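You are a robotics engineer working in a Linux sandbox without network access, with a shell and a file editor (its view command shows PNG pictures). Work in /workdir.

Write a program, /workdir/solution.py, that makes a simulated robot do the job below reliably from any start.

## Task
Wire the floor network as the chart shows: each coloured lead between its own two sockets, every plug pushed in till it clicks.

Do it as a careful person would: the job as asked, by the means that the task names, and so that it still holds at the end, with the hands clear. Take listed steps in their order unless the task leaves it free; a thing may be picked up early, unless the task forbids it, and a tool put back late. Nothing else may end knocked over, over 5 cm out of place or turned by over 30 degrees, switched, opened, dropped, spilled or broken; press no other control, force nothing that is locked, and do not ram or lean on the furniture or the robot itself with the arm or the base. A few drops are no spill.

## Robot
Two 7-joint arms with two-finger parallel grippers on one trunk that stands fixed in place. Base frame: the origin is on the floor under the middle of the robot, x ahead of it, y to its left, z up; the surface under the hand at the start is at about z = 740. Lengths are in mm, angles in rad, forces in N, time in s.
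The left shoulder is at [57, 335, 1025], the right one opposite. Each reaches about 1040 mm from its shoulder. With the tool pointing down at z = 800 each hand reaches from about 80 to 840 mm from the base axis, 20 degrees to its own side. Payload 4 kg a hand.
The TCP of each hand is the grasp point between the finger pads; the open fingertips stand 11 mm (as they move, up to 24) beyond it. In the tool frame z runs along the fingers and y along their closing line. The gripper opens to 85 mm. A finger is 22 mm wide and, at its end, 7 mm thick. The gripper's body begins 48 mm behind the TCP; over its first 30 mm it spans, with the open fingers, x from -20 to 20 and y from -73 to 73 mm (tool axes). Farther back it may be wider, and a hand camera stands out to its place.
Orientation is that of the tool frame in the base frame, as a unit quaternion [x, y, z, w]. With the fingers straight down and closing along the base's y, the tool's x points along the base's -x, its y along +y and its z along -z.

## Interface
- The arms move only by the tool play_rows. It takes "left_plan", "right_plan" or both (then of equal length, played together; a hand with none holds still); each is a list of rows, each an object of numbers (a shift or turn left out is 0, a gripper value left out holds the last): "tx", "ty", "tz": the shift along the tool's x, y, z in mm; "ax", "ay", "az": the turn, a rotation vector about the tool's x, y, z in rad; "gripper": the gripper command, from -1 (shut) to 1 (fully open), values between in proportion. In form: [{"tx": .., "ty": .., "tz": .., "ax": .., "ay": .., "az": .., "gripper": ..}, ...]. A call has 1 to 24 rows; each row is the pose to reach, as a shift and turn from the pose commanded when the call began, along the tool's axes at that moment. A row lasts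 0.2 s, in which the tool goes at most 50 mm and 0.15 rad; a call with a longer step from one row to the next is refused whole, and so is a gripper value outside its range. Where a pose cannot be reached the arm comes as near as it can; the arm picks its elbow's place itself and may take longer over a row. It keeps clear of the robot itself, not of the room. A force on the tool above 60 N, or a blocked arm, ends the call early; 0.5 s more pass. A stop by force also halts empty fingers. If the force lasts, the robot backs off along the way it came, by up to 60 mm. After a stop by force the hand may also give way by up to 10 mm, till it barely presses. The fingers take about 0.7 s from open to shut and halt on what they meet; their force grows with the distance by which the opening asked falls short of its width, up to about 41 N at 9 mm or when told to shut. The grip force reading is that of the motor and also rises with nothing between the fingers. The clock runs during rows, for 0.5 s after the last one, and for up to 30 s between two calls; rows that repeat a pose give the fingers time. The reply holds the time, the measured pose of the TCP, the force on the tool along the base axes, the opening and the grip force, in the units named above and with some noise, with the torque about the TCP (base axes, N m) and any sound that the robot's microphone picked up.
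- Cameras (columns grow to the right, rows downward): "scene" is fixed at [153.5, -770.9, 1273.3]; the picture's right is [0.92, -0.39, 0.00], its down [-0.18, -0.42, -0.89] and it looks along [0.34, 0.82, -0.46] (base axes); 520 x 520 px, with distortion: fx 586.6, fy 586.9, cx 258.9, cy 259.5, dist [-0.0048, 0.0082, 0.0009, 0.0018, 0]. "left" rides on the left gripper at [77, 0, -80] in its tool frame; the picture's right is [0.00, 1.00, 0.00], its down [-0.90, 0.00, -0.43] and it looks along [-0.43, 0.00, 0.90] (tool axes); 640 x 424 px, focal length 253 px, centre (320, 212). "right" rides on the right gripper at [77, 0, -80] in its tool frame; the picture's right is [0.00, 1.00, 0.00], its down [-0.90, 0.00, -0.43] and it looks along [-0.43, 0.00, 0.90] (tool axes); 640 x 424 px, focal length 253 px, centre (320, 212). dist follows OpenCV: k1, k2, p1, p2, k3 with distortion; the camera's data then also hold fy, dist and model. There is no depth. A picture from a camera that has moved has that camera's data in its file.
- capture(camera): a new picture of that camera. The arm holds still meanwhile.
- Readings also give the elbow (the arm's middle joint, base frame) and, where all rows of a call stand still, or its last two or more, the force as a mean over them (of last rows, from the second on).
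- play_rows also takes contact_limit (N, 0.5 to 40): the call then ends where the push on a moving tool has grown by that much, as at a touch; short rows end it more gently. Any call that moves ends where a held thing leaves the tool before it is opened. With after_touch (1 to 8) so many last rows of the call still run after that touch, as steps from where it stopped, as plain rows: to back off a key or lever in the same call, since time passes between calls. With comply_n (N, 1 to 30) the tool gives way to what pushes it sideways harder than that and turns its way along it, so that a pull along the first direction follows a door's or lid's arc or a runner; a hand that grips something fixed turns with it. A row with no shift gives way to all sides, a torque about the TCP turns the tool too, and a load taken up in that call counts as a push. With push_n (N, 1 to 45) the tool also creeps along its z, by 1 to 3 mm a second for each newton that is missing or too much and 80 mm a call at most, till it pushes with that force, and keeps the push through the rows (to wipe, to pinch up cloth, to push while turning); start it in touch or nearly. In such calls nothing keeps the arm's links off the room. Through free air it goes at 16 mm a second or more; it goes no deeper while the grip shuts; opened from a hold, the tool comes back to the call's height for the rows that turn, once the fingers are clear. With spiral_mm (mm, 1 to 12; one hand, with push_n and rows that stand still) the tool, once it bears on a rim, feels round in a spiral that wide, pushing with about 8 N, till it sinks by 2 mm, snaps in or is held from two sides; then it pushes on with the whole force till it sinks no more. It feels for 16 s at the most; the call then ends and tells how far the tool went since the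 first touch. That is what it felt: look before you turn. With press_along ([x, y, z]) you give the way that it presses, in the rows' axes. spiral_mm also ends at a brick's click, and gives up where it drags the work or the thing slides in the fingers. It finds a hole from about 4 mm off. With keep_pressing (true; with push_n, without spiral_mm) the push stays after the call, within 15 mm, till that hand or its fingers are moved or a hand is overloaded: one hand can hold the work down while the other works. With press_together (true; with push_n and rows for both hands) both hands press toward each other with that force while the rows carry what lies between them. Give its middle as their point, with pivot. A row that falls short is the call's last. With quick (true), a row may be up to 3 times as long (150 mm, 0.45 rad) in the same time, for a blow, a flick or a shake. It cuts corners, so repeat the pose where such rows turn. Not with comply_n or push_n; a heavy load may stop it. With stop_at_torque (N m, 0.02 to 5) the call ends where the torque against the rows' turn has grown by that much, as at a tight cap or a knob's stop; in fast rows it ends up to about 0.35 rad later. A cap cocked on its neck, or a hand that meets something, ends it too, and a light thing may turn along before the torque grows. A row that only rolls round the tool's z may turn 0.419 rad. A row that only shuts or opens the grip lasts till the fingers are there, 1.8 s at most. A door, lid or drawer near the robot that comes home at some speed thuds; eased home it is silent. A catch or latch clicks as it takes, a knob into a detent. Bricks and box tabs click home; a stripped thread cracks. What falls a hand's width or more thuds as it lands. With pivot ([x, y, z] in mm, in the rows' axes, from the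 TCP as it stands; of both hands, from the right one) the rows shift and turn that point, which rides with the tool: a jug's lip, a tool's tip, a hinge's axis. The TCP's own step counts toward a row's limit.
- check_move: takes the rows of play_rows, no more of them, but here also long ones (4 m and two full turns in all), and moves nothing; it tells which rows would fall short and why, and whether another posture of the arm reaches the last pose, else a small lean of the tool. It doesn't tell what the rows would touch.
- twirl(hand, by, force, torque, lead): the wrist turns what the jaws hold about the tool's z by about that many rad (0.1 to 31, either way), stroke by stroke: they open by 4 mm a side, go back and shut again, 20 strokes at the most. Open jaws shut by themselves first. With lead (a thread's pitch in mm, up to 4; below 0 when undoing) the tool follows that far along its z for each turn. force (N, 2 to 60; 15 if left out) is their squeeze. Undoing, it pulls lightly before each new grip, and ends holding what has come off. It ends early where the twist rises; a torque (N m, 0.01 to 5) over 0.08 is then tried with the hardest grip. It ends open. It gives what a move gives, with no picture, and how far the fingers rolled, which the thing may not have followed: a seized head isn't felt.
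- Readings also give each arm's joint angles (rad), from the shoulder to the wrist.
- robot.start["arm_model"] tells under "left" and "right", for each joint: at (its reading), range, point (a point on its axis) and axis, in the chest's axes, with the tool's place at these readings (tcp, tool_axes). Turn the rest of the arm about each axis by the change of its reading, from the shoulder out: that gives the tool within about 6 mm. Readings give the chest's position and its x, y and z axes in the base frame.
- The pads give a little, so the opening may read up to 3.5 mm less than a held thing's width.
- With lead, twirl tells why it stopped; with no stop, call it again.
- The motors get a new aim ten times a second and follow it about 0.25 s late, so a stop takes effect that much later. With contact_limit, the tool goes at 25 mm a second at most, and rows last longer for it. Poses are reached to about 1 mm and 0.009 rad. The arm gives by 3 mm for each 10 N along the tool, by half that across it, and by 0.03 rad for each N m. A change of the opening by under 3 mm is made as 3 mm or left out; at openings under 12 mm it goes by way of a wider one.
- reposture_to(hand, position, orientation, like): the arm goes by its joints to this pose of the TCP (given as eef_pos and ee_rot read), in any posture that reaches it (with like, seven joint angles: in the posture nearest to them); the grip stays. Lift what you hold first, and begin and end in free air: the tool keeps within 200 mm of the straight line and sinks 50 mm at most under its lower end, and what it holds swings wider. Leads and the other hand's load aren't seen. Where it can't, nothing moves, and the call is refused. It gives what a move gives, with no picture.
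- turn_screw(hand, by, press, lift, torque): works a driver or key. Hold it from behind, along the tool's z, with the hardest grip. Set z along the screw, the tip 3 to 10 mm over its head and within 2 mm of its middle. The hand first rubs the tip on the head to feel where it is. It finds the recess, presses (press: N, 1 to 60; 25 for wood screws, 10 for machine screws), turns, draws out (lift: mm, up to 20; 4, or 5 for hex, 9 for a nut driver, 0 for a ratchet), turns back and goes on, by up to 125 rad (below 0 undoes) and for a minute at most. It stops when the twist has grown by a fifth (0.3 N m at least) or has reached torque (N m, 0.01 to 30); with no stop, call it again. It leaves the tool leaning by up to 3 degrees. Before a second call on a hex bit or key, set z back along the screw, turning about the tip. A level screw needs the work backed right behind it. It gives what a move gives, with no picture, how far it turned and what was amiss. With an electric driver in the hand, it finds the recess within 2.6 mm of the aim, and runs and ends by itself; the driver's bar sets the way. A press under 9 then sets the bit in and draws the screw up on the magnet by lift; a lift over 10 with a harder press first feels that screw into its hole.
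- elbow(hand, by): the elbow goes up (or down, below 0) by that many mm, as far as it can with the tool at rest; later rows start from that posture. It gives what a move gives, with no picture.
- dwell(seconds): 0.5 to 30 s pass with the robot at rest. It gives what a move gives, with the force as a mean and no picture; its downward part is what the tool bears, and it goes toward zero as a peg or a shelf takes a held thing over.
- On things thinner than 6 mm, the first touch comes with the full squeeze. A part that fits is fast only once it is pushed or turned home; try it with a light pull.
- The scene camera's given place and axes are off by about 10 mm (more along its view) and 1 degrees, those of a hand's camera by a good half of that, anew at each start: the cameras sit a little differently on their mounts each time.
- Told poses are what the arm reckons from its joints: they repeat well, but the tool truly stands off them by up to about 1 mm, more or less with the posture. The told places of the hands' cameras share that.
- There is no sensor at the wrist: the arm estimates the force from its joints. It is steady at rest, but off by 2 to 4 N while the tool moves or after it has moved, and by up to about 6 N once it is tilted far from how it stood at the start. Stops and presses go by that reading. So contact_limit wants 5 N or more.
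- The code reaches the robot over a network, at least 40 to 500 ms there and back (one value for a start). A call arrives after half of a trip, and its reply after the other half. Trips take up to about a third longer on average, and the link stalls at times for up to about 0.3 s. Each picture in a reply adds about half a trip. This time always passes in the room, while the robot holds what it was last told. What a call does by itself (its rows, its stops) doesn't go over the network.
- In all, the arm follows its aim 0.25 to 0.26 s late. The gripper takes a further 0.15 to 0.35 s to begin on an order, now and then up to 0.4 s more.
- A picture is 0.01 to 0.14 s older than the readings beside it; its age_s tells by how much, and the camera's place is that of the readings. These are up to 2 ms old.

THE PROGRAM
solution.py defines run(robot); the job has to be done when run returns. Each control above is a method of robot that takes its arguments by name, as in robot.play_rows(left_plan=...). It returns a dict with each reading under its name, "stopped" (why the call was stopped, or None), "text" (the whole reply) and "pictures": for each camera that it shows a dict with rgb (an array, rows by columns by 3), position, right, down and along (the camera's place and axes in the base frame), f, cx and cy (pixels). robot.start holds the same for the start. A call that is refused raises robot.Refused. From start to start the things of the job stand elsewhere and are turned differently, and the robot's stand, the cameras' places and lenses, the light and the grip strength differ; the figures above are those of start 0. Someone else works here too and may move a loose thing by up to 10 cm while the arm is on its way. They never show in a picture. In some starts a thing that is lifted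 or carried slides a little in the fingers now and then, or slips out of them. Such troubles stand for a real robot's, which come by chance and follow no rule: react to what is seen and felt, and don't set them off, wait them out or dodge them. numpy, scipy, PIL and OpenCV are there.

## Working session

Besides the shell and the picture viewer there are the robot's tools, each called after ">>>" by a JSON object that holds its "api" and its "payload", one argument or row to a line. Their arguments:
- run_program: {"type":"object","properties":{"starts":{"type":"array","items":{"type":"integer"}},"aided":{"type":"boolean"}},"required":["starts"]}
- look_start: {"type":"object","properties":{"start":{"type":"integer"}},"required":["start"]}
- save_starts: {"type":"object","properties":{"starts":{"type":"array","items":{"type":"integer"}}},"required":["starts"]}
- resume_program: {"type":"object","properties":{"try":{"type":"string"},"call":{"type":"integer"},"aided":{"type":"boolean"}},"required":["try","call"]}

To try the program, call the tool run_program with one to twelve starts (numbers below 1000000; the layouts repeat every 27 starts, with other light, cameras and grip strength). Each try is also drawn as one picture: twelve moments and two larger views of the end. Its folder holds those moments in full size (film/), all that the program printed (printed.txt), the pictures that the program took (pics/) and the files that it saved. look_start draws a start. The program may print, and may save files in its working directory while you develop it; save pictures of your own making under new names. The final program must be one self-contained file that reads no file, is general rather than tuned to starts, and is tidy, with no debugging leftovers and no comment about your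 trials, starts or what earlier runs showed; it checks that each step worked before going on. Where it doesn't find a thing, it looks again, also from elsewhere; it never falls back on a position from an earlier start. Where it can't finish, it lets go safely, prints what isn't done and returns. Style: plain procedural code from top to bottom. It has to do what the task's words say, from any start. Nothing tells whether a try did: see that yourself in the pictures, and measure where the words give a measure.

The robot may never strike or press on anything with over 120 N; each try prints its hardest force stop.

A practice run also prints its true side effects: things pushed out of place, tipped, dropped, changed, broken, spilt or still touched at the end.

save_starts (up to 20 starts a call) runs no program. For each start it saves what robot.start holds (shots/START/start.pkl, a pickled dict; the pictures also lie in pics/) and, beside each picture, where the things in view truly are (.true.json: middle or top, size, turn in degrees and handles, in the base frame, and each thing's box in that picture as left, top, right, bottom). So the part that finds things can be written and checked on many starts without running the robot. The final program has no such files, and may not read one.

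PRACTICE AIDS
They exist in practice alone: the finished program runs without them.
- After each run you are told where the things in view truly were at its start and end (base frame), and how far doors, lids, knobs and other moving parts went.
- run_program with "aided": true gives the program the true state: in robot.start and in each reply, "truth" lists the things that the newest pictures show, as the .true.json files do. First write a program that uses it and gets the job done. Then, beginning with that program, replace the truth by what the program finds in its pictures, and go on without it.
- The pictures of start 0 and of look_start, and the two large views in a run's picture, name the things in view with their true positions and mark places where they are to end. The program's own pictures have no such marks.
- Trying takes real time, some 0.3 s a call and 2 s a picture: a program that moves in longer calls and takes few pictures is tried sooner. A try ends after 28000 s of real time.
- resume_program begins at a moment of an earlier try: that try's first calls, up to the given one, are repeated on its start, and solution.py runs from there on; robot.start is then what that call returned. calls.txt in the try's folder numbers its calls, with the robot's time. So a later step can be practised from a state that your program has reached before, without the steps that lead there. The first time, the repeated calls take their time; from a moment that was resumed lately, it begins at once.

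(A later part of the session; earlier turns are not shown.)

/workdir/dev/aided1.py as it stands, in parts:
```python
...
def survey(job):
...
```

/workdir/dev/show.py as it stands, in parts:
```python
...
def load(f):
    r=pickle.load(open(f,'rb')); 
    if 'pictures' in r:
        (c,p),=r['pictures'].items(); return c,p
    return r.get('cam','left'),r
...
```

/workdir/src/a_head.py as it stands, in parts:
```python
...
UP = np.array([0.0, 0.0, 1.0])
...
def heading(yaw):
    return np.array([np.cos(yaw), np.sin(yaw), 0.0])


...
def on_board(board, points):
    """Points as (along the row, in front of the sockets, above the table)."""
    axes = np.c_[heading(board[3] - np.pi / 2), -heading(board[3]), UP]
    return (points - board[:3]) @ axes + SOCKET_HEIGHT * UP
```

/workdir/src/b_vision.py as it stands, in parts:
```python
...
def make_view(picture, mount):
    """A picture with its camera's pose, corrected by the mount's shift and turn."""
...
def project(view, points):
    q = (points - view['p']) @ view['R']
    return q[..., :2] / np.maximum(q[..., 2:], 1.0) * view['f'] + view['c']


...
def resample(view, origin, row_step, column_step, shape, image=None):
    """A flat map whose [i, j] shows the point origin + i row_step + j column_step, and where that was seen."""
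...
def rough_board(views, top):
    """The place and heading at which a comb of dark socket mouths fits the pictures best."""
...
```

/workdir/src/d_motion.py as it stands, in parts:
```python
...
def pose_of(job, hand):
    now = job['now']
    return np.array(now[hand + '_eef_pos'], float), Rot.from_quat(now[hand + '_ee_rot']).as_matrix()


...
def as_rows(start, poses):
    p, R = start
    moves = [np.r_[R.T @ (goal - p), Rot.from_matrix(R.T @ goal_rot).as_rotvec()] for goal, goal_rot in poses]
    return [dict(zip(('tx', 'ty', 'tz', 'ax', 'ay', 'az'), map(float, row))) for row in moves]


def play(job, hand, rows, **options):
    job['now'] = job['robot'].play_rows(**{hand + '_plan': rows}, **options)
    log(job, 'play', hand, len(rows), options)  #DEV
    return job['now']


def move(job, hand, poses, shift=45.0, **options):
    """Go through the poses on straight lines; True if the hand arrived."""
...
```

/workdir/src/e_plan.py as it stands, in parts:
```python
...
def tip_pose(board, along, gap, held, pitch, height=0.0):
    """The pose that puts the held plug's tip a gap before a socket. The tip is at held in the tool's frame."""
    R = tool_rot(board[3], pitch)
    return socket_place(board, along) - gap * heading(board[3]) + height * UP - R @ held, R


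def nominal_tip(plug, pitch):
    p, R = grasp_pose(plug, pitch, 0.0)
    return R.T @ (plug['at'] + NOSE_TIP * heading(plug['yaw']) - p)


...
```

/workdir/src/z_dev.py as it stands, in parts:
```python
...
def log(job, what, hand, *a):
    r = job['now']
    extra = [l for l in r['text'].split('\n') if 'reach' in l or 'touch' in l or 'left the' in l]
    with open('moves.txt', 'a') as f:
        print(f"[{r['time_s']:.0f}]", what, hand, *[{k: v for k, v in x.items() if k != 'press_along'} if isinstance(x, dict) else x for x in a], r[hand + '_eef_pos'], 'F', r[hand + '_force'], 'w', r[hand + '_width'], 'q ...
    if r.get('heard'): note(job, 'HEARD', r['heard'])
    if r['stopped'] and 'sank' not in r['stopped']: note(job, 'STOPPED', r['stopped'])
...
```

View /workdir/runs/010_start0/film.png

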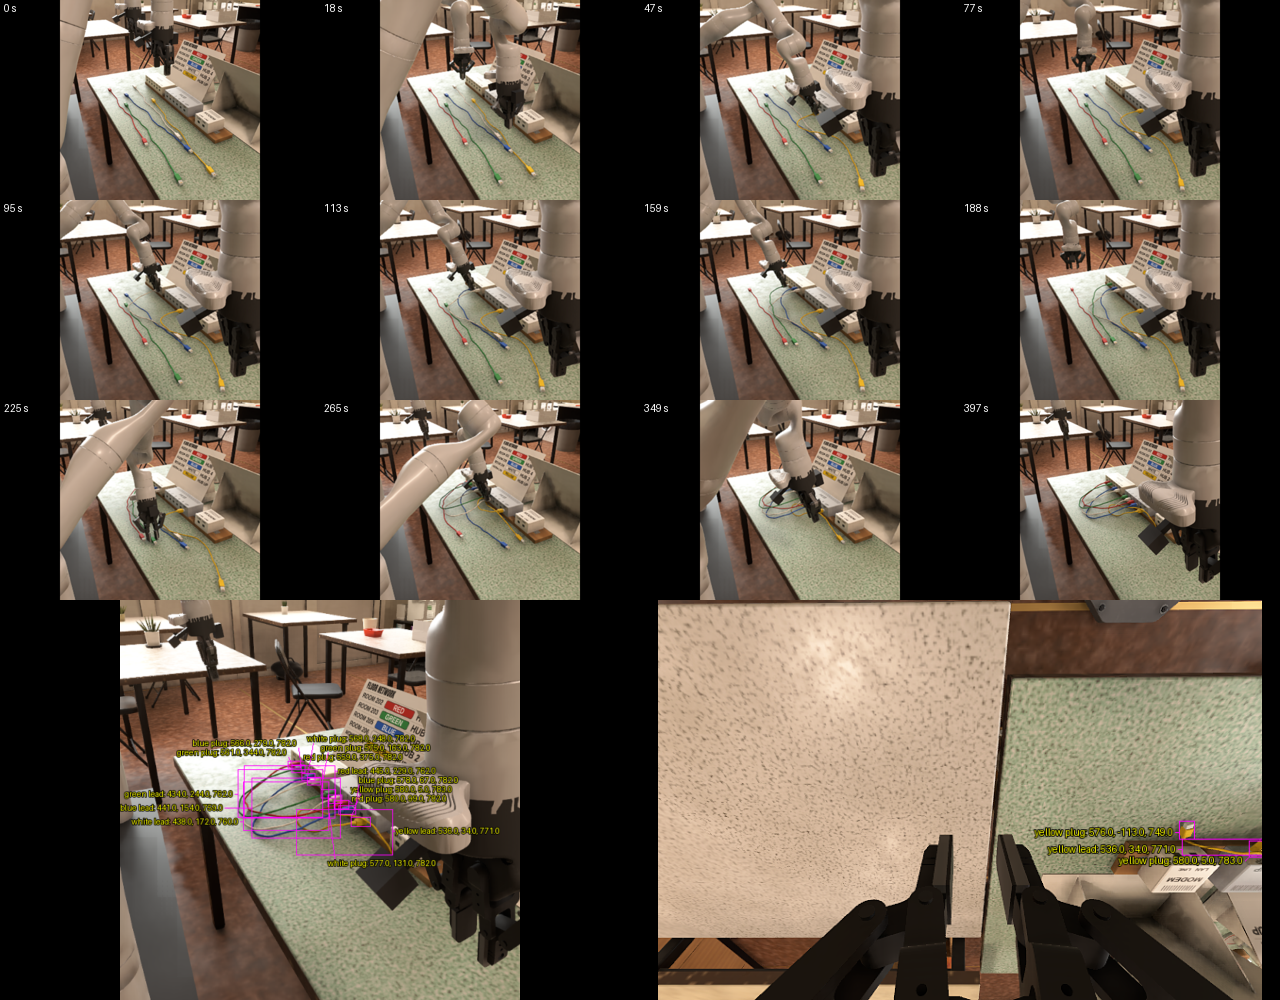

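```bash
cd /workdir && cat > dev/lg.sh <<'EOF'
#!/bin/bash
cut -c1-260 runs/$1/log.txt | grep -v -E "posture off|HEARD snap|calibrated|local board" | sed -E "s/np.float64//g; s/'//g; s/the (left|right) tool went since the first touch/went/; s/; the commanded.*//; s/in hand //; s/hand: //; s/flipped: //"
EOF
chmod +x dev/lg.sh; for s in 1 5 12; do echo "#### $s"; dev/lg.sh 010_start$s | grep -v -E "standoff" | awk '/state/{n++; if(n!=1 && n!=6) next} {print}' | sed -E 's/, swivel.*//; s/ F \[.*//'; done
```

```text
#### 1
[26] board [720.24, 185.87, 782.38, 0.12] 38 [721.37, 185.63, 781.49, 0.12] [719.95, 187.16, 782.82, 0.12]
[33] state y -114,164,7@95/90 417,115,7@-84/90 | w -269,66,7@88/90 265,82,7@-91/90 | b -409,12,7@88/90 124,33,7@-91/90 | g -190,209,7@90/90 344,205,7@-89/90 | r -412,183,7@82/90 116,257,7@-97/90
[33] ===  yellow HUB UP [-114.42, 164.07, 7.01] {left, pitch: 0.35, roll: 0.0
[46] grasped True [-1.17, 0.35, 23.11] tilt 90 w 14.4
[56] pushed 30 None dt 4.0 tip [1.34, -12.22, -1.46] [went: [7.4, 0.6, 1.2]]
[66] pushed 45 snap dt 10.0 tip [0.46, -16.61, -7.36] [went: [9.3, 1.1, -0.1]]
[69] ===  white ROOM 206 [-269.01, 66.25, 7.01] {left, pitch: 0.35, roll: 0.0
[79] grasped True [-0.94, 1.09, 22.91] tilt 90 w 14.4
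[89] pushed 30 snap dt 4.5 tip [0.95, -15.23, -2.06] [went: [10.3, 1.2, 0.7]]
[92] ===  blue ROOM 205 [-409.66, 12.36, 7.01] {left, pitch: 0.2, roll: 0.0
[102] grasped True [-1.71, 1.2, 20.86] tilt 90 w 14.4
[112] pushed 30 None dt 3.7 tip [0.96, -11.38, -1.3] [went: [6.6, 0.6, 0.9]]
[126] pushed 45 snap dt 14.1 tip [1.16, -16.08, -7.17] [went: [8.7, 0.9, -1.2]]
[130] ===  green ROOM 203 [-190.28, 209.48, 7.01] {left, pitch: 0.35, roll: 0.0
[140] grasped True [-1.06, -0.22, 24.02] tilt 90 w 15.5
[154] pushed 30 snap dt 7.8 tip [0.07, -14.19, -5.08] [went: [14.2, 0.0, -0.5]]
[158] ===  red ROOM 202 [-414.43, 95.38, 7.01] {left, pitch: 0.35, roll: 0.0
[169] grasped True [-1.31, 0.87, 22.97] tilt 90 w 14.4
[180] pushed 30 None dt 4.2 tip [0.91, -12.03, -1.03] [went: [7.7, 1.2, 1.1]]
[197] pushed 45 None dt 17.0 tip [0.71, -12.88, -1.53] [went: [0.6, -0.7, -0.7]]
[197] NO SNAP
[201] state y 488,93,7@-52/90 | w 296,69,7@-69/90 | b 223,17,7@-51/90 | g 227,218,7@-96/90 | r -22,270,7@-153/90
[201] ===  green HUB 1 [227.54, 218.59, 7.01] {left, pitch: 0.35, roll: 0.0
[226] grasped True [-1.12, -0.63, 22.33] tilt 91 w 15.3
[239] pushed 30 None dt 7.6 tip [0.31, -8.87, -4.61] [went: [8.9, 0.5, 0.2]]
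[256] pushed 45 None dt 17.0 tip [0.66, -9.53, -5.24] [went: [0.6, -0.5, -0.7]]
[256] NO SNAP
[260] ===  white HUB 2 [294.11, 64.34, 7.01] {left, pitch: 0.35, roll: 0.0
[270] grasped True [-2.04, 0.09, 23.07] tilt 90 w 14.4
[280] pushed 30 snap dt 3.8 tip [0.75, -14.48, -3.0] [went: [10.4, 0.5, 0.7]]
[283] ===  red HUB 3 [-32.7, 290.54, 7.01] {left, pitch: 0.35, roll: 0.0
[297] grasped True [-0.21, 0.77, 22.09] tilt 90 w 14.4
[310] pushed 30 snap dt 4.1 tip [-0.55, -15.13, -1.49] [went: [10.4, 0.9, 1.4]]
[313] ===  blue HUB 4 [236.88, 20.31, 7.01] {left, pitch: 0.35, roll: 0.35
[322] grasped True [1.44, -2.31, 28.56] tilt 90 w 15.3
[345] pushed 30 None dt 17.4 tip [1.42, -3.23, 0.29] [went: [1.6, -1.5, 0.4]]
[362] pushed 45 None dt 16.8 tip [0.97, -3.73, 0.81] [went: [0.7, -0.4, 0.6]]
[362] NO SNAP
[366] ===  yellow MODEM LAN [111.66, 65.93, 35.01] {left, pitch: 0.35, roll: 0.0
[376] grasped True [-2.28, 1.7, 37.51] tilt 93 w 0.0
[376] BAD WIDTH
[379] ===  yellow MODEM LAN [110.55, 66.81, 31.01] {left, pitch: 0.35, roll: 0.0
[388] grasped True [-2.49, 1.06, 36.83] tilt 89 w 0.0
[388] BAD WIDTH
#### 5
[23] board [576.1, 74.7, 781.28, 0.11] 60 [576.02, 74.47, 780.92, 0.11] [577.19, 76.05, 781.16, 0.11]
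[32] state y -156,181,7@96/88 373,122,7@-81/90 | w -366,11,7@88/90 168,25,7@-91/90 | b -291,217,7@99/90 235,124,7@-80/90 | g -88,204,7@85/90 444,244,7@-94/90 | r -338,256,7@89/90 196,257,7@-90/90
[32] ===  yellow HUB UP [-156.89, 181.57, 7.58] {left, pitch: 0.35, roll: 0.0
[47] STOPPED stopped in row 5 (left hand): the force on the tool changed by as much as was asked
[48] grasped False [-1.61, 0.07, 26.32] tilt 90 w 14.5
[66] pushed 30 None dt 11.2 tip [0.31, -7.58, 1.94] [went: [9.3, 1.0, 5.2]]
[78] STOPPED stopped in row 4 (left hand): the arm was blocked
[78] pushed 45 None dt 12.0 tip [0.5, -13.19, -7.74] [went: [13.5, 2.8, -1.1]]
[78] NO SNAP
[83] ===  white ROOM 206 [-366.08, 11.02, 7.58] {left, pitch: 0.2, roll: 0.0
[96] grasped True [-0.98, -0.63, 21.53] tilt 90 w 14.5
[107] pushed 30 snap dt 4.4 tip [0.69, -15.47, 0.42] [went: [13.5, 1.0, 1.9]]
[111] ===  blue ROOM 205 [-251.47, 208.12, 7.58] {left, pitch: 0.35, roll: 0.0
[126] grasped True [-0.51, 0.07, 22.81] tilt 90 w 14.5
[136] pushed 30 None dt 3.9 tip [0.7, -12.19, 0.2] [went: [6.5, 0.5, 1.2]]
[146] pushed 45 None dt 10.1 tip [0.79, -13.73, -6.31] [went: [7.0, 1.4, 0.2]]
[146] NO SNAP
[151] ===  green ROOM 203 [-88.02, 204.44, 7.58] {left, pitch: 0.35, roll: 0.0
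[163] grasped True [-1.13, -0.09, 23.19] tilt 90 w 14.5
[174] pushed 30 snap dt 4.1 tip [0.24, -14.76, -0.54] [went: [10.1, 0.9, 1.7]]
[178] ===  red ROOM 202 [-338.46, 256.67, 7.58] {left, pitch: 0.5, roll: 0.0
[192] grasped True [-0.59, 0.06, 24.13] tilt 90 w 14.5
[203] pushed 30 snap dt 4.1 tip [0.12, -15.04, -1.06] [went: [9.6, 0.7, 0.7]]
[207] state y 423,112,7@-59/90 | w 240,17,7@-45/90 | b 289,169,7@-67/90 | g 212,227,7@-92/90 | r 174,256,7@-97/90
[207] ===  green HUB 1 [212.31, 227.28, 7.58] {right, pitch: 0.35, roll: 0.0
[215] travel failed
[215] ===  green HUB 1 [212.31, 227.28, 7.58] {right, pitch: 0.35, roll: 0.0
[217] travel failed
[217] ===  white HUB 2 [240.07, 17.07, 7.58] {right, pitch: 0.35, roll: 0.5
[223] travel failed
[223] ===  white HUB 2 [240.07, 17.07, 7.58] {left, pitch: 0.5, roll: 0.5
[242] grasped True [6.76, 2.33, 35.99] tilt 90 w 0.0
[242] BAD WIDTH
[246] ===  red HUB 3 [174.83, 256.26, 7.58] {right, pitch: 0.35, roll: 0.0
[278] grasped True [-1.48, -0.27, 23.2] tilt 90 w 14.5
[289] pushed 30 snap dt 4.5 tip [0.73, -14.56, -0.6] [went: [7.6, 0.9, 0.9]]
[293] ===  blue HUB 4 [289.28, 169.55, 7.58] {right, pitch: 0.35, roll: 0.0
[307] grasped True [-2.57, -0.31, 23.63] tilt 95 w 14.5
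[318] pushed 30 snap dt 4.5 tip [0.17, -13.95, -2.72] [went: [11.0, 1.1, 2.1]]
[322] ===  yellow MODEM LAN [306.76, 85.98, 7.58] {right, pitch: 0.35, roll: 0.0
[335] grasped True [-1.34, 0.34, 22.86] tilt 90 w 14.5
[347] pushed 30 snap dt 4.7 tip [-0.4, -15.06, -0.46] [went: [7.3, 0.9, 0.9]]
#### 12
[33] board [656.16, -204.43, 781.23, -0.21] 44 [655.32, -203.84, 780.79, -0.21] [655.9, -204.46, 781.84, -0.21]
[39] state y -80,149,7@100/90 438,33,7@-80/90 | w -168,47,7@80/90 359,135,7@-100/90 | b -285,206,7@102/90 244,171,7@-99/90 | g -200,246,7@104/90 330,221,7@-90/90 | r -307,273,7@94/90 226,234,7@-86/90
[39] ===  yellow HUB UP [-80.99, 149.97, 7.71] {right, pitch: 0.35, roll: 0.0
[68] grasped True [-2.7, 0.1, 22.29] tilt 91 w 15.1
[77] pushed 30 None dt 3.7 tip [-0.46, -10.19, -3.32] [went: [9.9, -3.7, 1.1]]
[90] STOPPED stopped in row 4 (right hand): the arm was blocked
[90] pushed 45 None dt 12.1 tip [-0.69, -10.64, -12.21] [went: [9.2, -1.6, -0.4]]
[90] NO SNAP
[94] ===  white ROOM 206 [-168.46, 48.66, 7.71] {right, pitch: 0.35, roll: -0.2
[103] grasped True [0.66, 1.23, 27.1] tilt 90 w 15.1
[116] pushed 30 None dt 7.3 tip [0.41, -12.09, 1.08] [went: [10.2, -3.2, 4.8]]
[128] pushed 45 None dt 12.6 tip [0.95, -16.11, -4.91] [went: [8.9, -0.5, -0.4]]
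[128] NO SNAP
[132] ===  blue ROOM 205 [-88.16, 110.6, 21.71] {right, pitch: 0.35, roll: 0.0
[143] grasped True [-1.34, -1.44, 28.03] tilt 89 w 15.1
[168] pushed 30 None dt 17.4 tip [-1.33, -2.51, 0.4] [went: [0.9, -0.4, 1.4]]
[179] pushed 45 None dt 10.8 tip [0.08, -16.54, 1.02] [went: [17.5, -3.4, 6.3]]
[179] NO SNAP
[183] ===  green ROOM 203 [-200.86, 246.41, 7.71] {left, pitch: 0.35, roll: 0.0
[199] STOPPED stopped in row 6 (left hand): the force on the tool changed by as much as was asked
[200] grasped False [-1.65, 0.71, 26.26] tilt 90 w 14.3
[216] pushed 30 None dt 9.4 tip [-0.68, -9.07, 2.83] [went: [9.4, -1.5, 6.8]]
[229] pushed 45 snap dt 12.6 tip [-1.17, -16.18, -3.61] [went: [11.7, -2.8, -0.6]]
[232] ===  red ROOM 202 [-308.51, 273.91, 7.71] {left, pitch: 0.35, roll: 0.0
[242] grasped True [-1.69, 0.25, 22.78] tilt 90 w 14.3
[252] pushed 30 snap dt 3.8 tip [-0.63, -13.62, -0.51] [went: [7.2, -1.6, 0.7]]
[255] state y 498,5,7@-57/90 | w 347,133,7@-97/90 | b 289,196,7@-93/90 | g 220,213,7@-94/90 | r 185,232,7@-95/90
[255] ===  green HUB 1 [220.36, 213.92, 7.71] {right, pitch: 0.35, roll: 0.0
[267] STOPPED stopped in row 5 (right hand): the force on the tool changed by as much as was asked
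[269] grasped False [-0.81, -0.27, 31.06] tilt 90 w 14.3
[285] pushed 30 snap dt 10.0 tip [-0.63, -13.91, -0.26] [went: [18.5, -3.3, 5.3]]
[288] ===  white HUB 2 [347.6, 133.31, 7.71] {right, pitch: 0.35, roll: 0.0
[300] grasped True [-1.31, -0.16, 24.2] tilt 96 w 14.8
[311] pushed 30 snap dt 4.5 tip [-1.11, -13.4, -3.14] [went: [11.2, -1.8, 2.7]]
[314] ===  red HUB 3 [152.27, 235.24, 7.71] {right, pitch: 0.35, roll: 0.0
[324] STOPPED stopped in row 6 (right hand): the force on the tool changed by as much as was asked
[326] grasped False [-1.52, -0.67, 28.05] tilt 90 w 14.8
[338] pushed 30 None dt 6.7 tip [-0.52, -12.08, 0.06] [went: [15.2, -2.2, 4.6]]
[343] pushed 45 snap dt 5.5 tip [-0.84, -15.54, -5.24] [went: [8.4, -1.6, 0.3]]
[347] ===  blue HUB 4 [265.39, 204.55, 7.71] {right, pitch: 0.35, roll: 0.0
[359] grasped True [-2.07, -0.47, 23.12] tilt 90 w 15.6
[363] SLID [-2.58, -1.35, 6.92]
[378] pushed 30 None dt 13.3 tip [12.0, -17.27, -3.65] [went: [15.0, -14.8, -1.6]]
[394] pushed 45 None dt 16.8 tip [11.32, -17.7, -1.45] [went: [0.4, 0.6, 2.6]]
[394] NO SNAP
[399] ===  yellow MODEM LAN [171.21, 46.42, 18.71] {right, pitch: 0.35, roll: 0.0
[405] STOPPED stopped in row 6 (right hand): the force on the tool changed by as much as was asked
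[407] grasped False [-13.86, -9.73, 31.63] tilt 58 w 0.0
[407] BAD WIDTH
[410] ===  yellow MODEM LAN [173.25, 31.7, 18.71] {right, pitch: 0.35, roll: 0.0
[419] STOPPED stopped in row 1 (right hand): the held thing left the tool
[419] grasped True [-6.87, -11.67, 32.64] tilt 80 w 0.0
[419] BAD WIDTH
```

```bash
cd /workdir && cat > dev/lib.py <<'EOF'
import pickle, glob, os, sys, time
import numpy as np
np.set_printoptions(precision=2, suppress=True, linewidth=190)
for part in ('a_head','b_vision','c_plugs','d_motion','e_plan'):
    if os.path.exists(f'/workdir/src/{part}.py'):
        exec(compile(open(f'/workdir/src/{part}.py').read(), part, 'exec'))
def note(*a): pass
def load_run(name):
    d = pickle.load(open(f'/workdir/runs/{name}/kept.pkl','rb'))
    fs = [f for f in sorted(glob.glob(f'/workdir/runs/{name}/pics/*.png'), key=lambda f:int(os.path.basename(f).split('_')[0])) if not os.path.basename(f).startswith('000_')]
    for k, f in zip(d['kept'], fs): k['file'] = f; k['mount'] = d['mount'].get(k['hand']); k['top'] = d['top']
    assert len(fs) == len(d['kept']), (len(fs), len(d['kept']))
    return d['kept']
def view_of(k):
    return make_view({**k['pic'], 'rgb': cv2.imread(k['file'])[..., ::-1].copy()}, k['mount'])
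def topdown(view, board, h=0.0, u0=-700, u1=750, d0=-120, d1=380, res=1.0):
    right, out = heading(board[3]-np.pi/2), -heading(board[3])
    return resample(view, board[:3] + (h-42)*UP + u0*right + d0*out, res*out, res*right, (int((d1-d0)/res), int((u1-u0)/res)))
def save(name, rgb): cv2.imwrite(f'/workdir/view/{name}.png', np.ascontiguousarray(rgb[..., ::-1]))
def grid(ims, n):
    ims = list(ims)
    while len(ims) % n: ims.append(ims[0]*0)
    return np.vstack([np.hstack(ims[i:i+n]) for i in range(0, len(ims), n)])
def label(im, t, pos=(4,14), col=(255,255,0), s=0.5):
    im = np.ascontiguousarray(im); cv2.putText(im, str(t), pos, 0, s, col, 1, cv2.LINE_AA); return im
EOF
cat > dev/t_ext.py <<'EOF'
from lib import *
ims=[]
for s in (1,2,3,5,7,12,13,14,17,19,23,25):
    d=pickle.load(open(f'runs/008_start{s}/survey.pkl','rb')); cal=pickle.load(open(f'runs/008_start{s}/cal.pk','rb'))
    vs=[make_view(v['pic'],cal[v['hand']][0]) for v in d['views']]
    b=rough_board(vs,740)
    L,sl=topdown(vs[0],b,res=1.6); R,sr=topdown(vs[1],b,res=1.6)
    u=np.arange(L.shape[1])*1.6-700; mid=on_board(b,np.array([500,0,740]))[0]
    im=np.where(((u<mid)[None]&sl|~sr)[...,None],L,R)
    for x in (-600,-500,0,500,600): cv2.line(im,(int((x+700)/1.6),0),(int((x+700)/1.6),400),(255,0,255),1)
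    cv2.line(im,(0,int(420/1.6)),(2000,int(420/1.6)),(255,0,255),1)
    ims.append(label(im,s))
save('g',grid(ims,2))
EOF
python dev/t_ext.py
```

```text
(no output)
```

View /workdir/view/g.png

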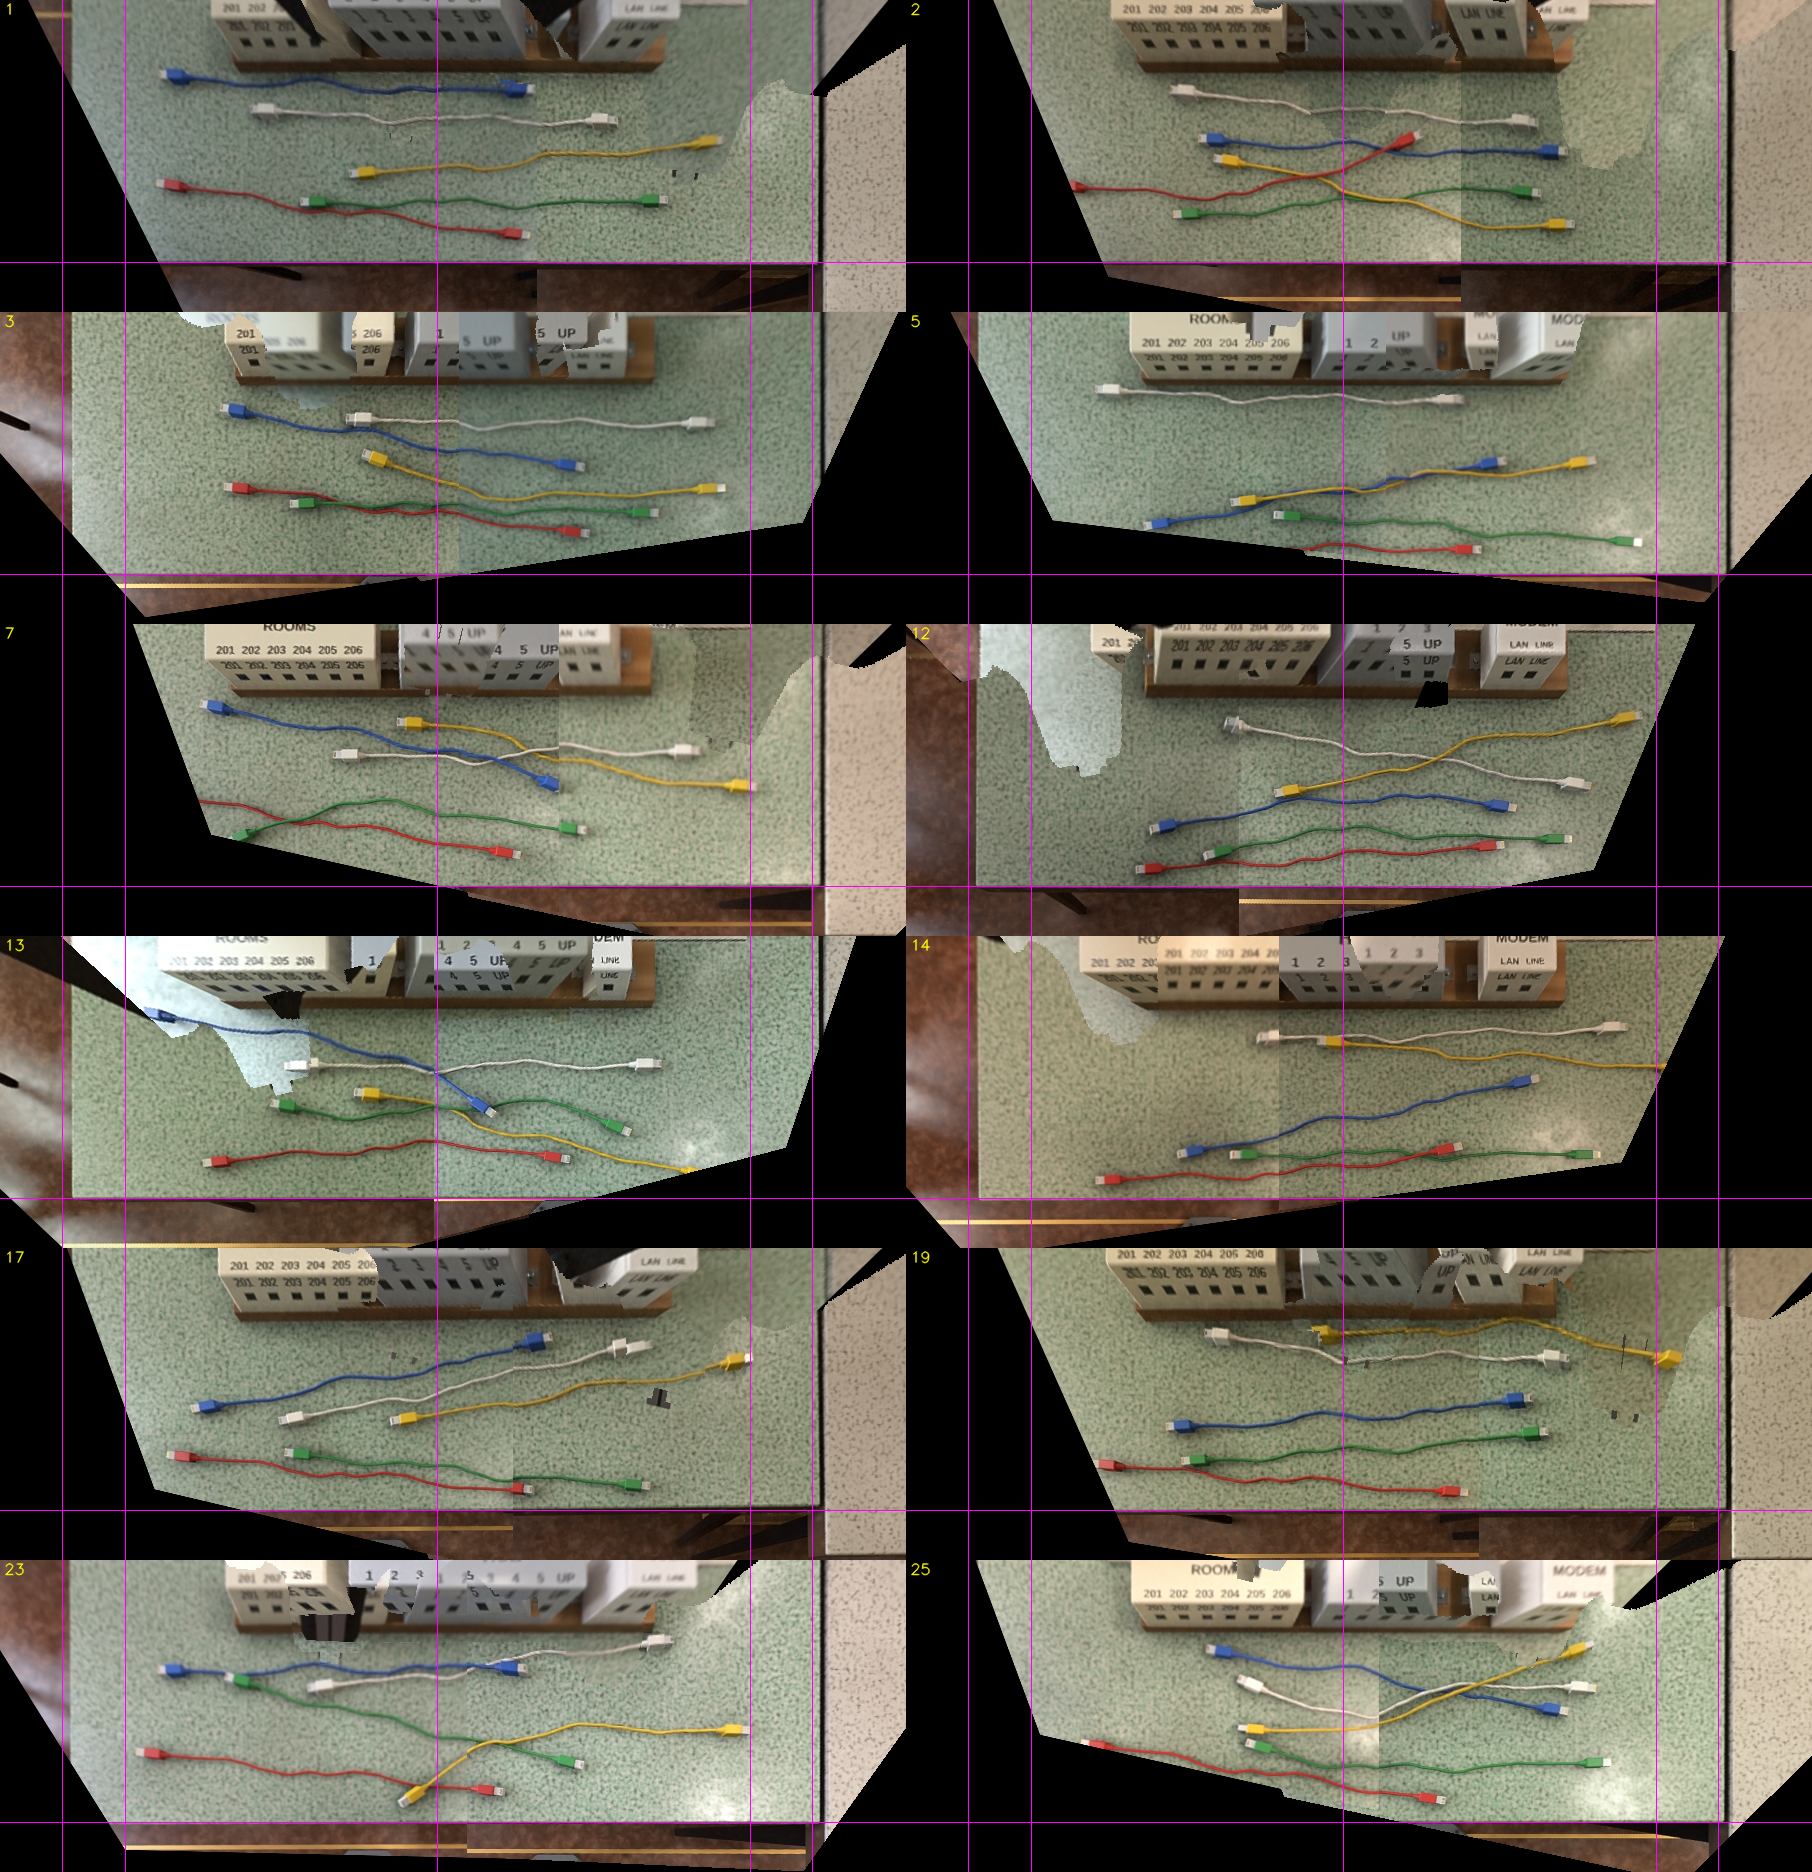

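```bash
cd /workdir && sed -n 24,40p runs/010_start1/calls.txt | cut -c1-150; grep -n -B1 -A1 "push_n" runs/010_start1/moves.txt | head -12 | cut -c1-330
```

```text
24 39.9 s capture
25 41.1 s play_rows
26 41.2 s capture
27 41.4 s check_move
28 42.6 s play_rows
29 44.2 s play_rows
30 45.8 s play_rows
31 50.4 s play_rows
32 50.5 s capture
33 51.8 s play_rows
34 55.8 s play_rows
35 65.8 s play_rows
36 67.4 s play_rows
37 69.2 s play_rows
38 69.3 s capture
39 69.5 s check_move
40 72.7 s play_rows
22-[52] play left 3 {} [697.1, 55.3, 802.2] F [0.4, -0.4, 1.0] w 14.4 q [0.1, 1.1, -0.9, 1.2, 1.2, 1.1, 1.9] None None []
23:[56] play left 4 {'push_n': 30, 'spiral_mm': 4} [714.0, 55.3, 804.6] F [-1.5, 0.5, 1.4] w 14.4 q [0.1, 1.2, -0.9, 1.0, 1.1, 1.2, 2.0] stopped in row 4 (left hand): it sank and bears again, or is held from two sides; the commanded pose is now the measured one None ['the left tool went since the first touch: [7.4, 0.6, 1.2]']
24:[66] play left 4 {'push_n': 45, 'spiral_mm': 4} [723.4, 56.6, 804.7] F [-3.3, -0.7, 2.7] w 14.4 q [0.2, 1.3, -0.9, 0.5, 1.0, 1.5, 2.4] stopped in row 4 (left hand): it sank and bears again, or is held from two sides; the commanded pose is now the measured one snap ['the left tool went since the first touch: [9.3, 1.1, -0.1]']
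25-[67] play left 3 {} [723.5, 56.0, 803.8] F [-2.3, -1.3, 2.3] w 23.2 q [0.2, 1.3, -0.9, 0.5, 1.0, 1.5, 2.4] None None []
--
33-[84] play left 3 {} [668.3, 298.8, 803.3] F [-0.4, 0.4, 0.8] w 14.4 q [-0.4, 1.0, -0.9, 1.6, 1.2, 0.8, 2.0] None None []
34:[89] play left 4 {'push_n': 30, 'spiral_mm': 4} [688.0, 299.8, 803.4] F [-1.4, 0.1, 0.5] w 14.4 q [-0.4, 1.0, -0.9, 1.4, 1.1, 0.9, 2.2] stopped in row 4 (left hand): it sank and bears again, or is held from two sides; the commanded pose is now the measured one snap ['the left tool went since the first touch: [10.3, 1.2, 0.7]'
35-[91] play left 3 {} [688.0, 299.8, 803.4] F [-0.3, 0.3, 0.5] w 23.2 q [-0.4, 1.0, -0.9, 1.4, 1.1, 0.9, 2.2] None None []
--
43-[108] play left 3 {} [668.7, 331.0, 801.9] F [-0.4, 0.8, 2.4] w 14.4 q [-0.4, 1.0, -0.9, 1.4, 1.0, 1.0, 2.3] None None []
44:[112] play left 4 {'push_n': 30, 'spiral_mm': 4} [683.5, 331.5, 802.9] F [0.5, -0.8, 0.8] w 14.4 q [-0.4, 1.1, -0.9, 1.3, 1.0, 1.1, 2.4] stopped in row 4 (left hand): it sank and bears again, or is held from two sides; the commanded pose is now the measured one None ['the left tool went since the first touch: [6.6, 0.6, 0.9]'
45:[126] play left 4 {'push_n': 45, 'spiral_mm': 4} [692.2, 332.2, 801.8] F [-2.2, 0.2, 5.0] w 14.4 q [-0.3, 1.2, -0.9, 1.0, 0.9, 1.3, 2.6] stopped in row 4 (left hand): it sank and bears again, or is held from two sides; the commanded pose is now the measured one snap ['the left tool went since the first touch: [8.7, 0.9, -1.2]
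```

```bash
cd /workdir && cat > dev/x1.py <<'EOF'

def run(robot):
    job = dict(robot=robot, now=robot.dwell(seconds=0.5), mount={}, seated=[])
    hand='left'; board=np.array([721.37,185.63,781.49,0.1215]); along=128.0; pitch=0.35
    held=nominal_tip(dict(at=np.zeros(3),yaw=0.0),pitch)
    def rep(tag):
        r=job['now']; p,R=pose_of(job,hand)
        q=min([t for t in r['truth'] if t['name']=='yellow plug'],key=lambda t:np.linalg.norm(t['centre']-p))
        e=Rot.from_matrix(R*[-1,1,-1]).as_euler('ZXY')
        print(f"{r['time_s']:.0f}",tag,'tip',np.round(on_board(board,p+R@held)-[along,0,42],1),'ypr',np.round([e[0]-board[3],-e[2],e[1]],3),'F',r[hand+'_force'],r.get(hand+'_mean force'),'plug',np.round(on_board(board,np.array(q['centre']))-[along,0,42],1),q['yaw'],q['tilt'],r.get('heard'),(r['stopped'] or '')[27:70])
    def along_rows(ds):
        p,R=pose_of(job,hand); return as_rows((p,R),[(p+d*heading(board[3]),R) for d in ds])
    def out():
        play(job,hand,along_rows([-3,-6,-9,-12,-15,-18,-21,-24,-24])); rep('out')
    def front(du,dz):
        move(job,hand,[tip_pose(board,along+du,6,held,pitch,dz)],shift=8); move(job,hand,[tip_pose(board,along+du,2.5,held,pitch,dz)],shift=8); rep('front')
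    front(0,0.3)
    for k in range(12):
        play(job,hand,along_rows([1,2,2,2])); rep('step')
        if job['now'].get('heard') or job['now']['stopped']: break
    out()
    front(2,-2)
    p,R=pose_of(job,hand); d=(R.T@heading(board[3])).tolist()
    play(job,hand,[{}]*4,push_n=8,spiral_mm=4,press_along=d); rep('spiral8')
    play(job,hand,along_rows(np.arange(1,21)*1.0),contact_limit=40); rep('cl40')
    out()
    front(-2,2)
    p,R=pose_of(job,hand); d=(R.T@heading(board[3])).tolist()
    play(job,hand,[{}]*4,push_n=8,spiral_mm=4,press_along=d); rep('spiral8')
    play(job,hand,[{}]*8,push_n=40,press_along=d); rep('push40')
    out()
EOF
cat src/a_head.py src/b_vision.py src/d_motion.py src/e_plan.py src/z_dev.py dev/x1.py > solution.py
```

```text
(no output)
```

>>> {"api": "resume_program", "payload": {
  "try": "010_start1",
  "call": 32,
  "aided": true
}}

```text
start 1: the program ran to its end; ended at 117 s after 26 calls; force stops 0; side effects: net yellow lead a is still touched; picture: runs/011_start1/film.png
truly, at the start (base frame, mm): red lead middle [484.0, 307.0, 743.0]; red plug middle [491.0, 574.0, 747.0], turned -1.0 degrees; red plug middle [479.0, 40.0, 747.0], turned 179.0 degrees; green lead middle [525.0, 85.0, 743.0]; green plug middle [491.0, 350.0, 747.0], turned 7.0 degrees; green plug middle [558.0, -181.0, 747.0], turned -173.0 degrees; yellow lead middle [601.0, 19.0, 743.0]; yellow plug middle [545.0, 280.0, 747.0], turned 12.0 degrees; yellow plug middle [656.0, -243.0, 747.0], turned -168.0 degrees; blue lead middle [682.0, 324.0, 743.0]; blue plug middle [661.0, 591.0, 747.0], turned 5.0 degrees; blue plug middle [703.0, 58.0, 747.0], turned -175.0 degrees; white lead middle [648.0, 178.0, 743.0]; white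 plug middle [624.0, 445.0, 747.0], turned 5.0 degrees; white plug middle [671.0, -88.0, 747.0], turned -175.0 degrees
truly, at the end (base frame, mm): red lead middle [484.0, 307.0, 743.0]; red plug middle [491.0, 574.0, 747.0], turned -1.0 degrees; red plug middle [479.0, 40.0, 747.0], turned 179.0 degrees; green lead middle [524.0, 85.0, 743.0]; green plug middle [491.0, 350.0, 747.0], turned 7.0 degrees; green plug middle [558.0, -181.0, 747.0], turned -173.0 degrees; yellow lead middle [598.0, -97.0, 752.0]; yellow plug middle [724.0, 57.0, 782.0], turned -83.0 degrees; yellow plug middle [686.0, -309.0, 747.0], turned -138.0 degrees; blue lead middle [682.0, 324.0, 743.0]; blue plug middle [661.0, 591.0, 747.0], turned 5.0 degrees; blue plug middle [703.0, 58.0, 747.0], turned -175.0 degrees; white lead middle [648.0, 178.0, 743.0]; white plug middle [624.0, 445.0, 747.0], turned 5.0 degrees; white plug middle [671.0, -88.0, 747.0], turned -175.0 degrees; separator leaflet middle [959.0, -71.0, 873.0], turned 97.0 degrees
.0 90 None 
58 step tip [ 0.3 -3.3  1. ] ypr [-0.002  0.352 -0.003] F [-1.2, 1.6, 0.4] [-1.57, 1.48, 0.7] plug [-0.3 24.   0.5] -83.0 90 None 
60 step tip [ 0.1 -4.4  1. ] ypr [-0.004  0.35  -0.002] F [-3.5, 1.0, 1.1] [-3.63, 0.94, 1.1] plug [-0.2 23.   0.5] -83.0 90 None 
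61 step tip [ 0.5 -5.4  1.1] ypr [-0.004  0.348 -0.   ] F [-6.4, 0.6, 2.0] [-6.55, 0.61, 2.01] plug [-0.1 22.   0.5] -83.0 90 None 
62 step tip [ 0.7 -7.7  1.1] ypr [-0.004  0.348 -0.002] F [-4.8, 0.1, 2.3] [-5.0, 0.16, 2.19] plug [ 0.1 20.   0.5] -83.0 90 None 
64 step tip [ 0.5 -8.3  0.8] ypr [-0.004  0.348 -0.   ] F [-7.5, 0.8, 3.5] [-7.74, 0.78, 3.38] plug [ 0.3 19.1  0.5] -83.0 90 None 
65 step tip [ 0.5 -8.6  0.8] ypr [-0.004  0.346 -0.   ] F [-9.5, 0.8, 3.8] [-9.38, 0.94, 3.77] plug [ 0.3 19.1  0.5] -83.0 89 None 
66 step tip [ 0.4 -8.9  1. ] ypr [-0.003  0.342  0.002] F [-13.8, 2.1, 5.4] [-13.75, 2.09, 5.38] plug [ 0.4 18.1  0.5] -83.0 89 None 
68 step tip [ 0.2 -9.5  0.9] ypr [-0.003  0.338  0.004] F [-16.8, 2.6, 6.3] [-16.85, 2.75, 6.32] plug [ 0.4 18.1  0.5] -83.0 89 None 
69 step tip [  0.5 -12.3   0.9] ypr [-0.003  0.34   0.002] F [-14.9, 2.8, 4.9] [-16.89, 3.5, 5.91] plug [-0.2 15.   0.5] -83.0 89 None 
71 step tip [  0.3 -14.3   0.9] ypr [-0.003  0.342  0.002] F [-15.1, 3.3, 6.0] [-15.1, 3.39, 6.11] plug [ 0.  13.   0.5] -83.0 89 snap 
73 out tip [-0.3  1.7  0.6] ypr [-0.002  0.352 -0.001] F [1.4, -0.2, 0.6] None plug [-0.9 29.   0.5] -83.0 90 pop 
75 front tip [ 1.7  2.  -2. ] ypr [0.005 0.347 0.002] F [-0.3, -2.3, 2.1] None plug [ 2.  29.3 -2.5] -83.0 90 None 
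86 spiral8 tip [ 0.4 -5.7  0.7] ypr [0.004 0.288 0.012] F [-1.3, -0.4, 1.0] [-7.64, -0.08, 1.9] plug [-0.1 22.   2.5] -83.0 86 None ): it sank and bears again, or is held from
90 cl40 tip [  0.2 -10.   -0.7] ypr [0.006 0.263 0.02 ] F [-34.7, 7.5, 8.0] None plug [ 0.5 17.1  1.5] -82.0 87 None 
92 out tip [-0.4 -2.4  0.7] ypr [0.004 0.293 0.014] F [-0.1, -1.8, 0.6] None plug [-0.5 25.   2.5] -83.0 89 None 
95 front tip [-2.2  3.5  2.2] ypr [0.003 0.355 0.002] F [-0.7, -0.9, 1.8] None plug [-2.2 30.8  1.5] -83.0 93 None 
112 spiral8 tip [  0.1 -10.1  -0.5] ypr [-0.002  0.3   -0.024] F [-10.0, -3.0, -4.8] [-7.04, -1.41, 2.52] plug [-0.6 17.9  0.5] -83.0 90 None 
115 push40 tip [  0.3 -15.3  -1.2] ypr [-0.003  0.27  -0.016] F [-38.3, 3.7, 6.5] [-32.64, 1.88, 3.81] plug [ 0.  13.   0.5] -83.0 89 snap 
117 out tip [  0.4 -15.1  -0.8] ypr [-0.003  0.306 -0.031] F [5.1, -7.8, -5.3] None plug [ 0.  13.   0.5] -83.0 91 None
```

```bash
cd /workdir && cat > dev/t_crop.py <<'EOF'
from lib import *
ims=[]
for run,sel in (('010_start0',[0,1,3,6,7]),('010_start1',[2,3,5]),('010_start12',[0,1,2,8])):
    K=load_run(run); groups=[i for i,k in enumerate(K) if k['tag'][0]=='standoff']
    for g in sel:
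        i=groups[g]; row=[]
        for k in K[i-2:i+1]:
            v=view_of(k); h=k['hand']; p=np.array(k['reading'][h+'_eef_pos']); R=Rot.from_quat(k['reading'][h+'_ee_rot']).as_matrix()
            if k['tag'][0]=='standoff': c=p+R@[-12,0,23]
            else:
                kk=K[i-1]; pp=np.array(kk['reading'][h+'_eef_pos']); c=pp+R[:,2]*98
            px=project(v,c).astype(int); w=50 if k['tag'][0]=='standoff' else 40
            im=cv2.getRectSubPix(v['rgb'],(2*w,2*w),tuple(map(float,px)))[::-1,::-1]
            row.append(cv2.resize(im,(250,250),interpolation=cv2.INTER_CUBIC))
        ims.append(label(np.hstack(row),f'{run[4:]} {k["tag"][1:3]}'))
save('g',grid(ims,2))
EOF
python dev/t_crop.py
```

```text
(no output)
```

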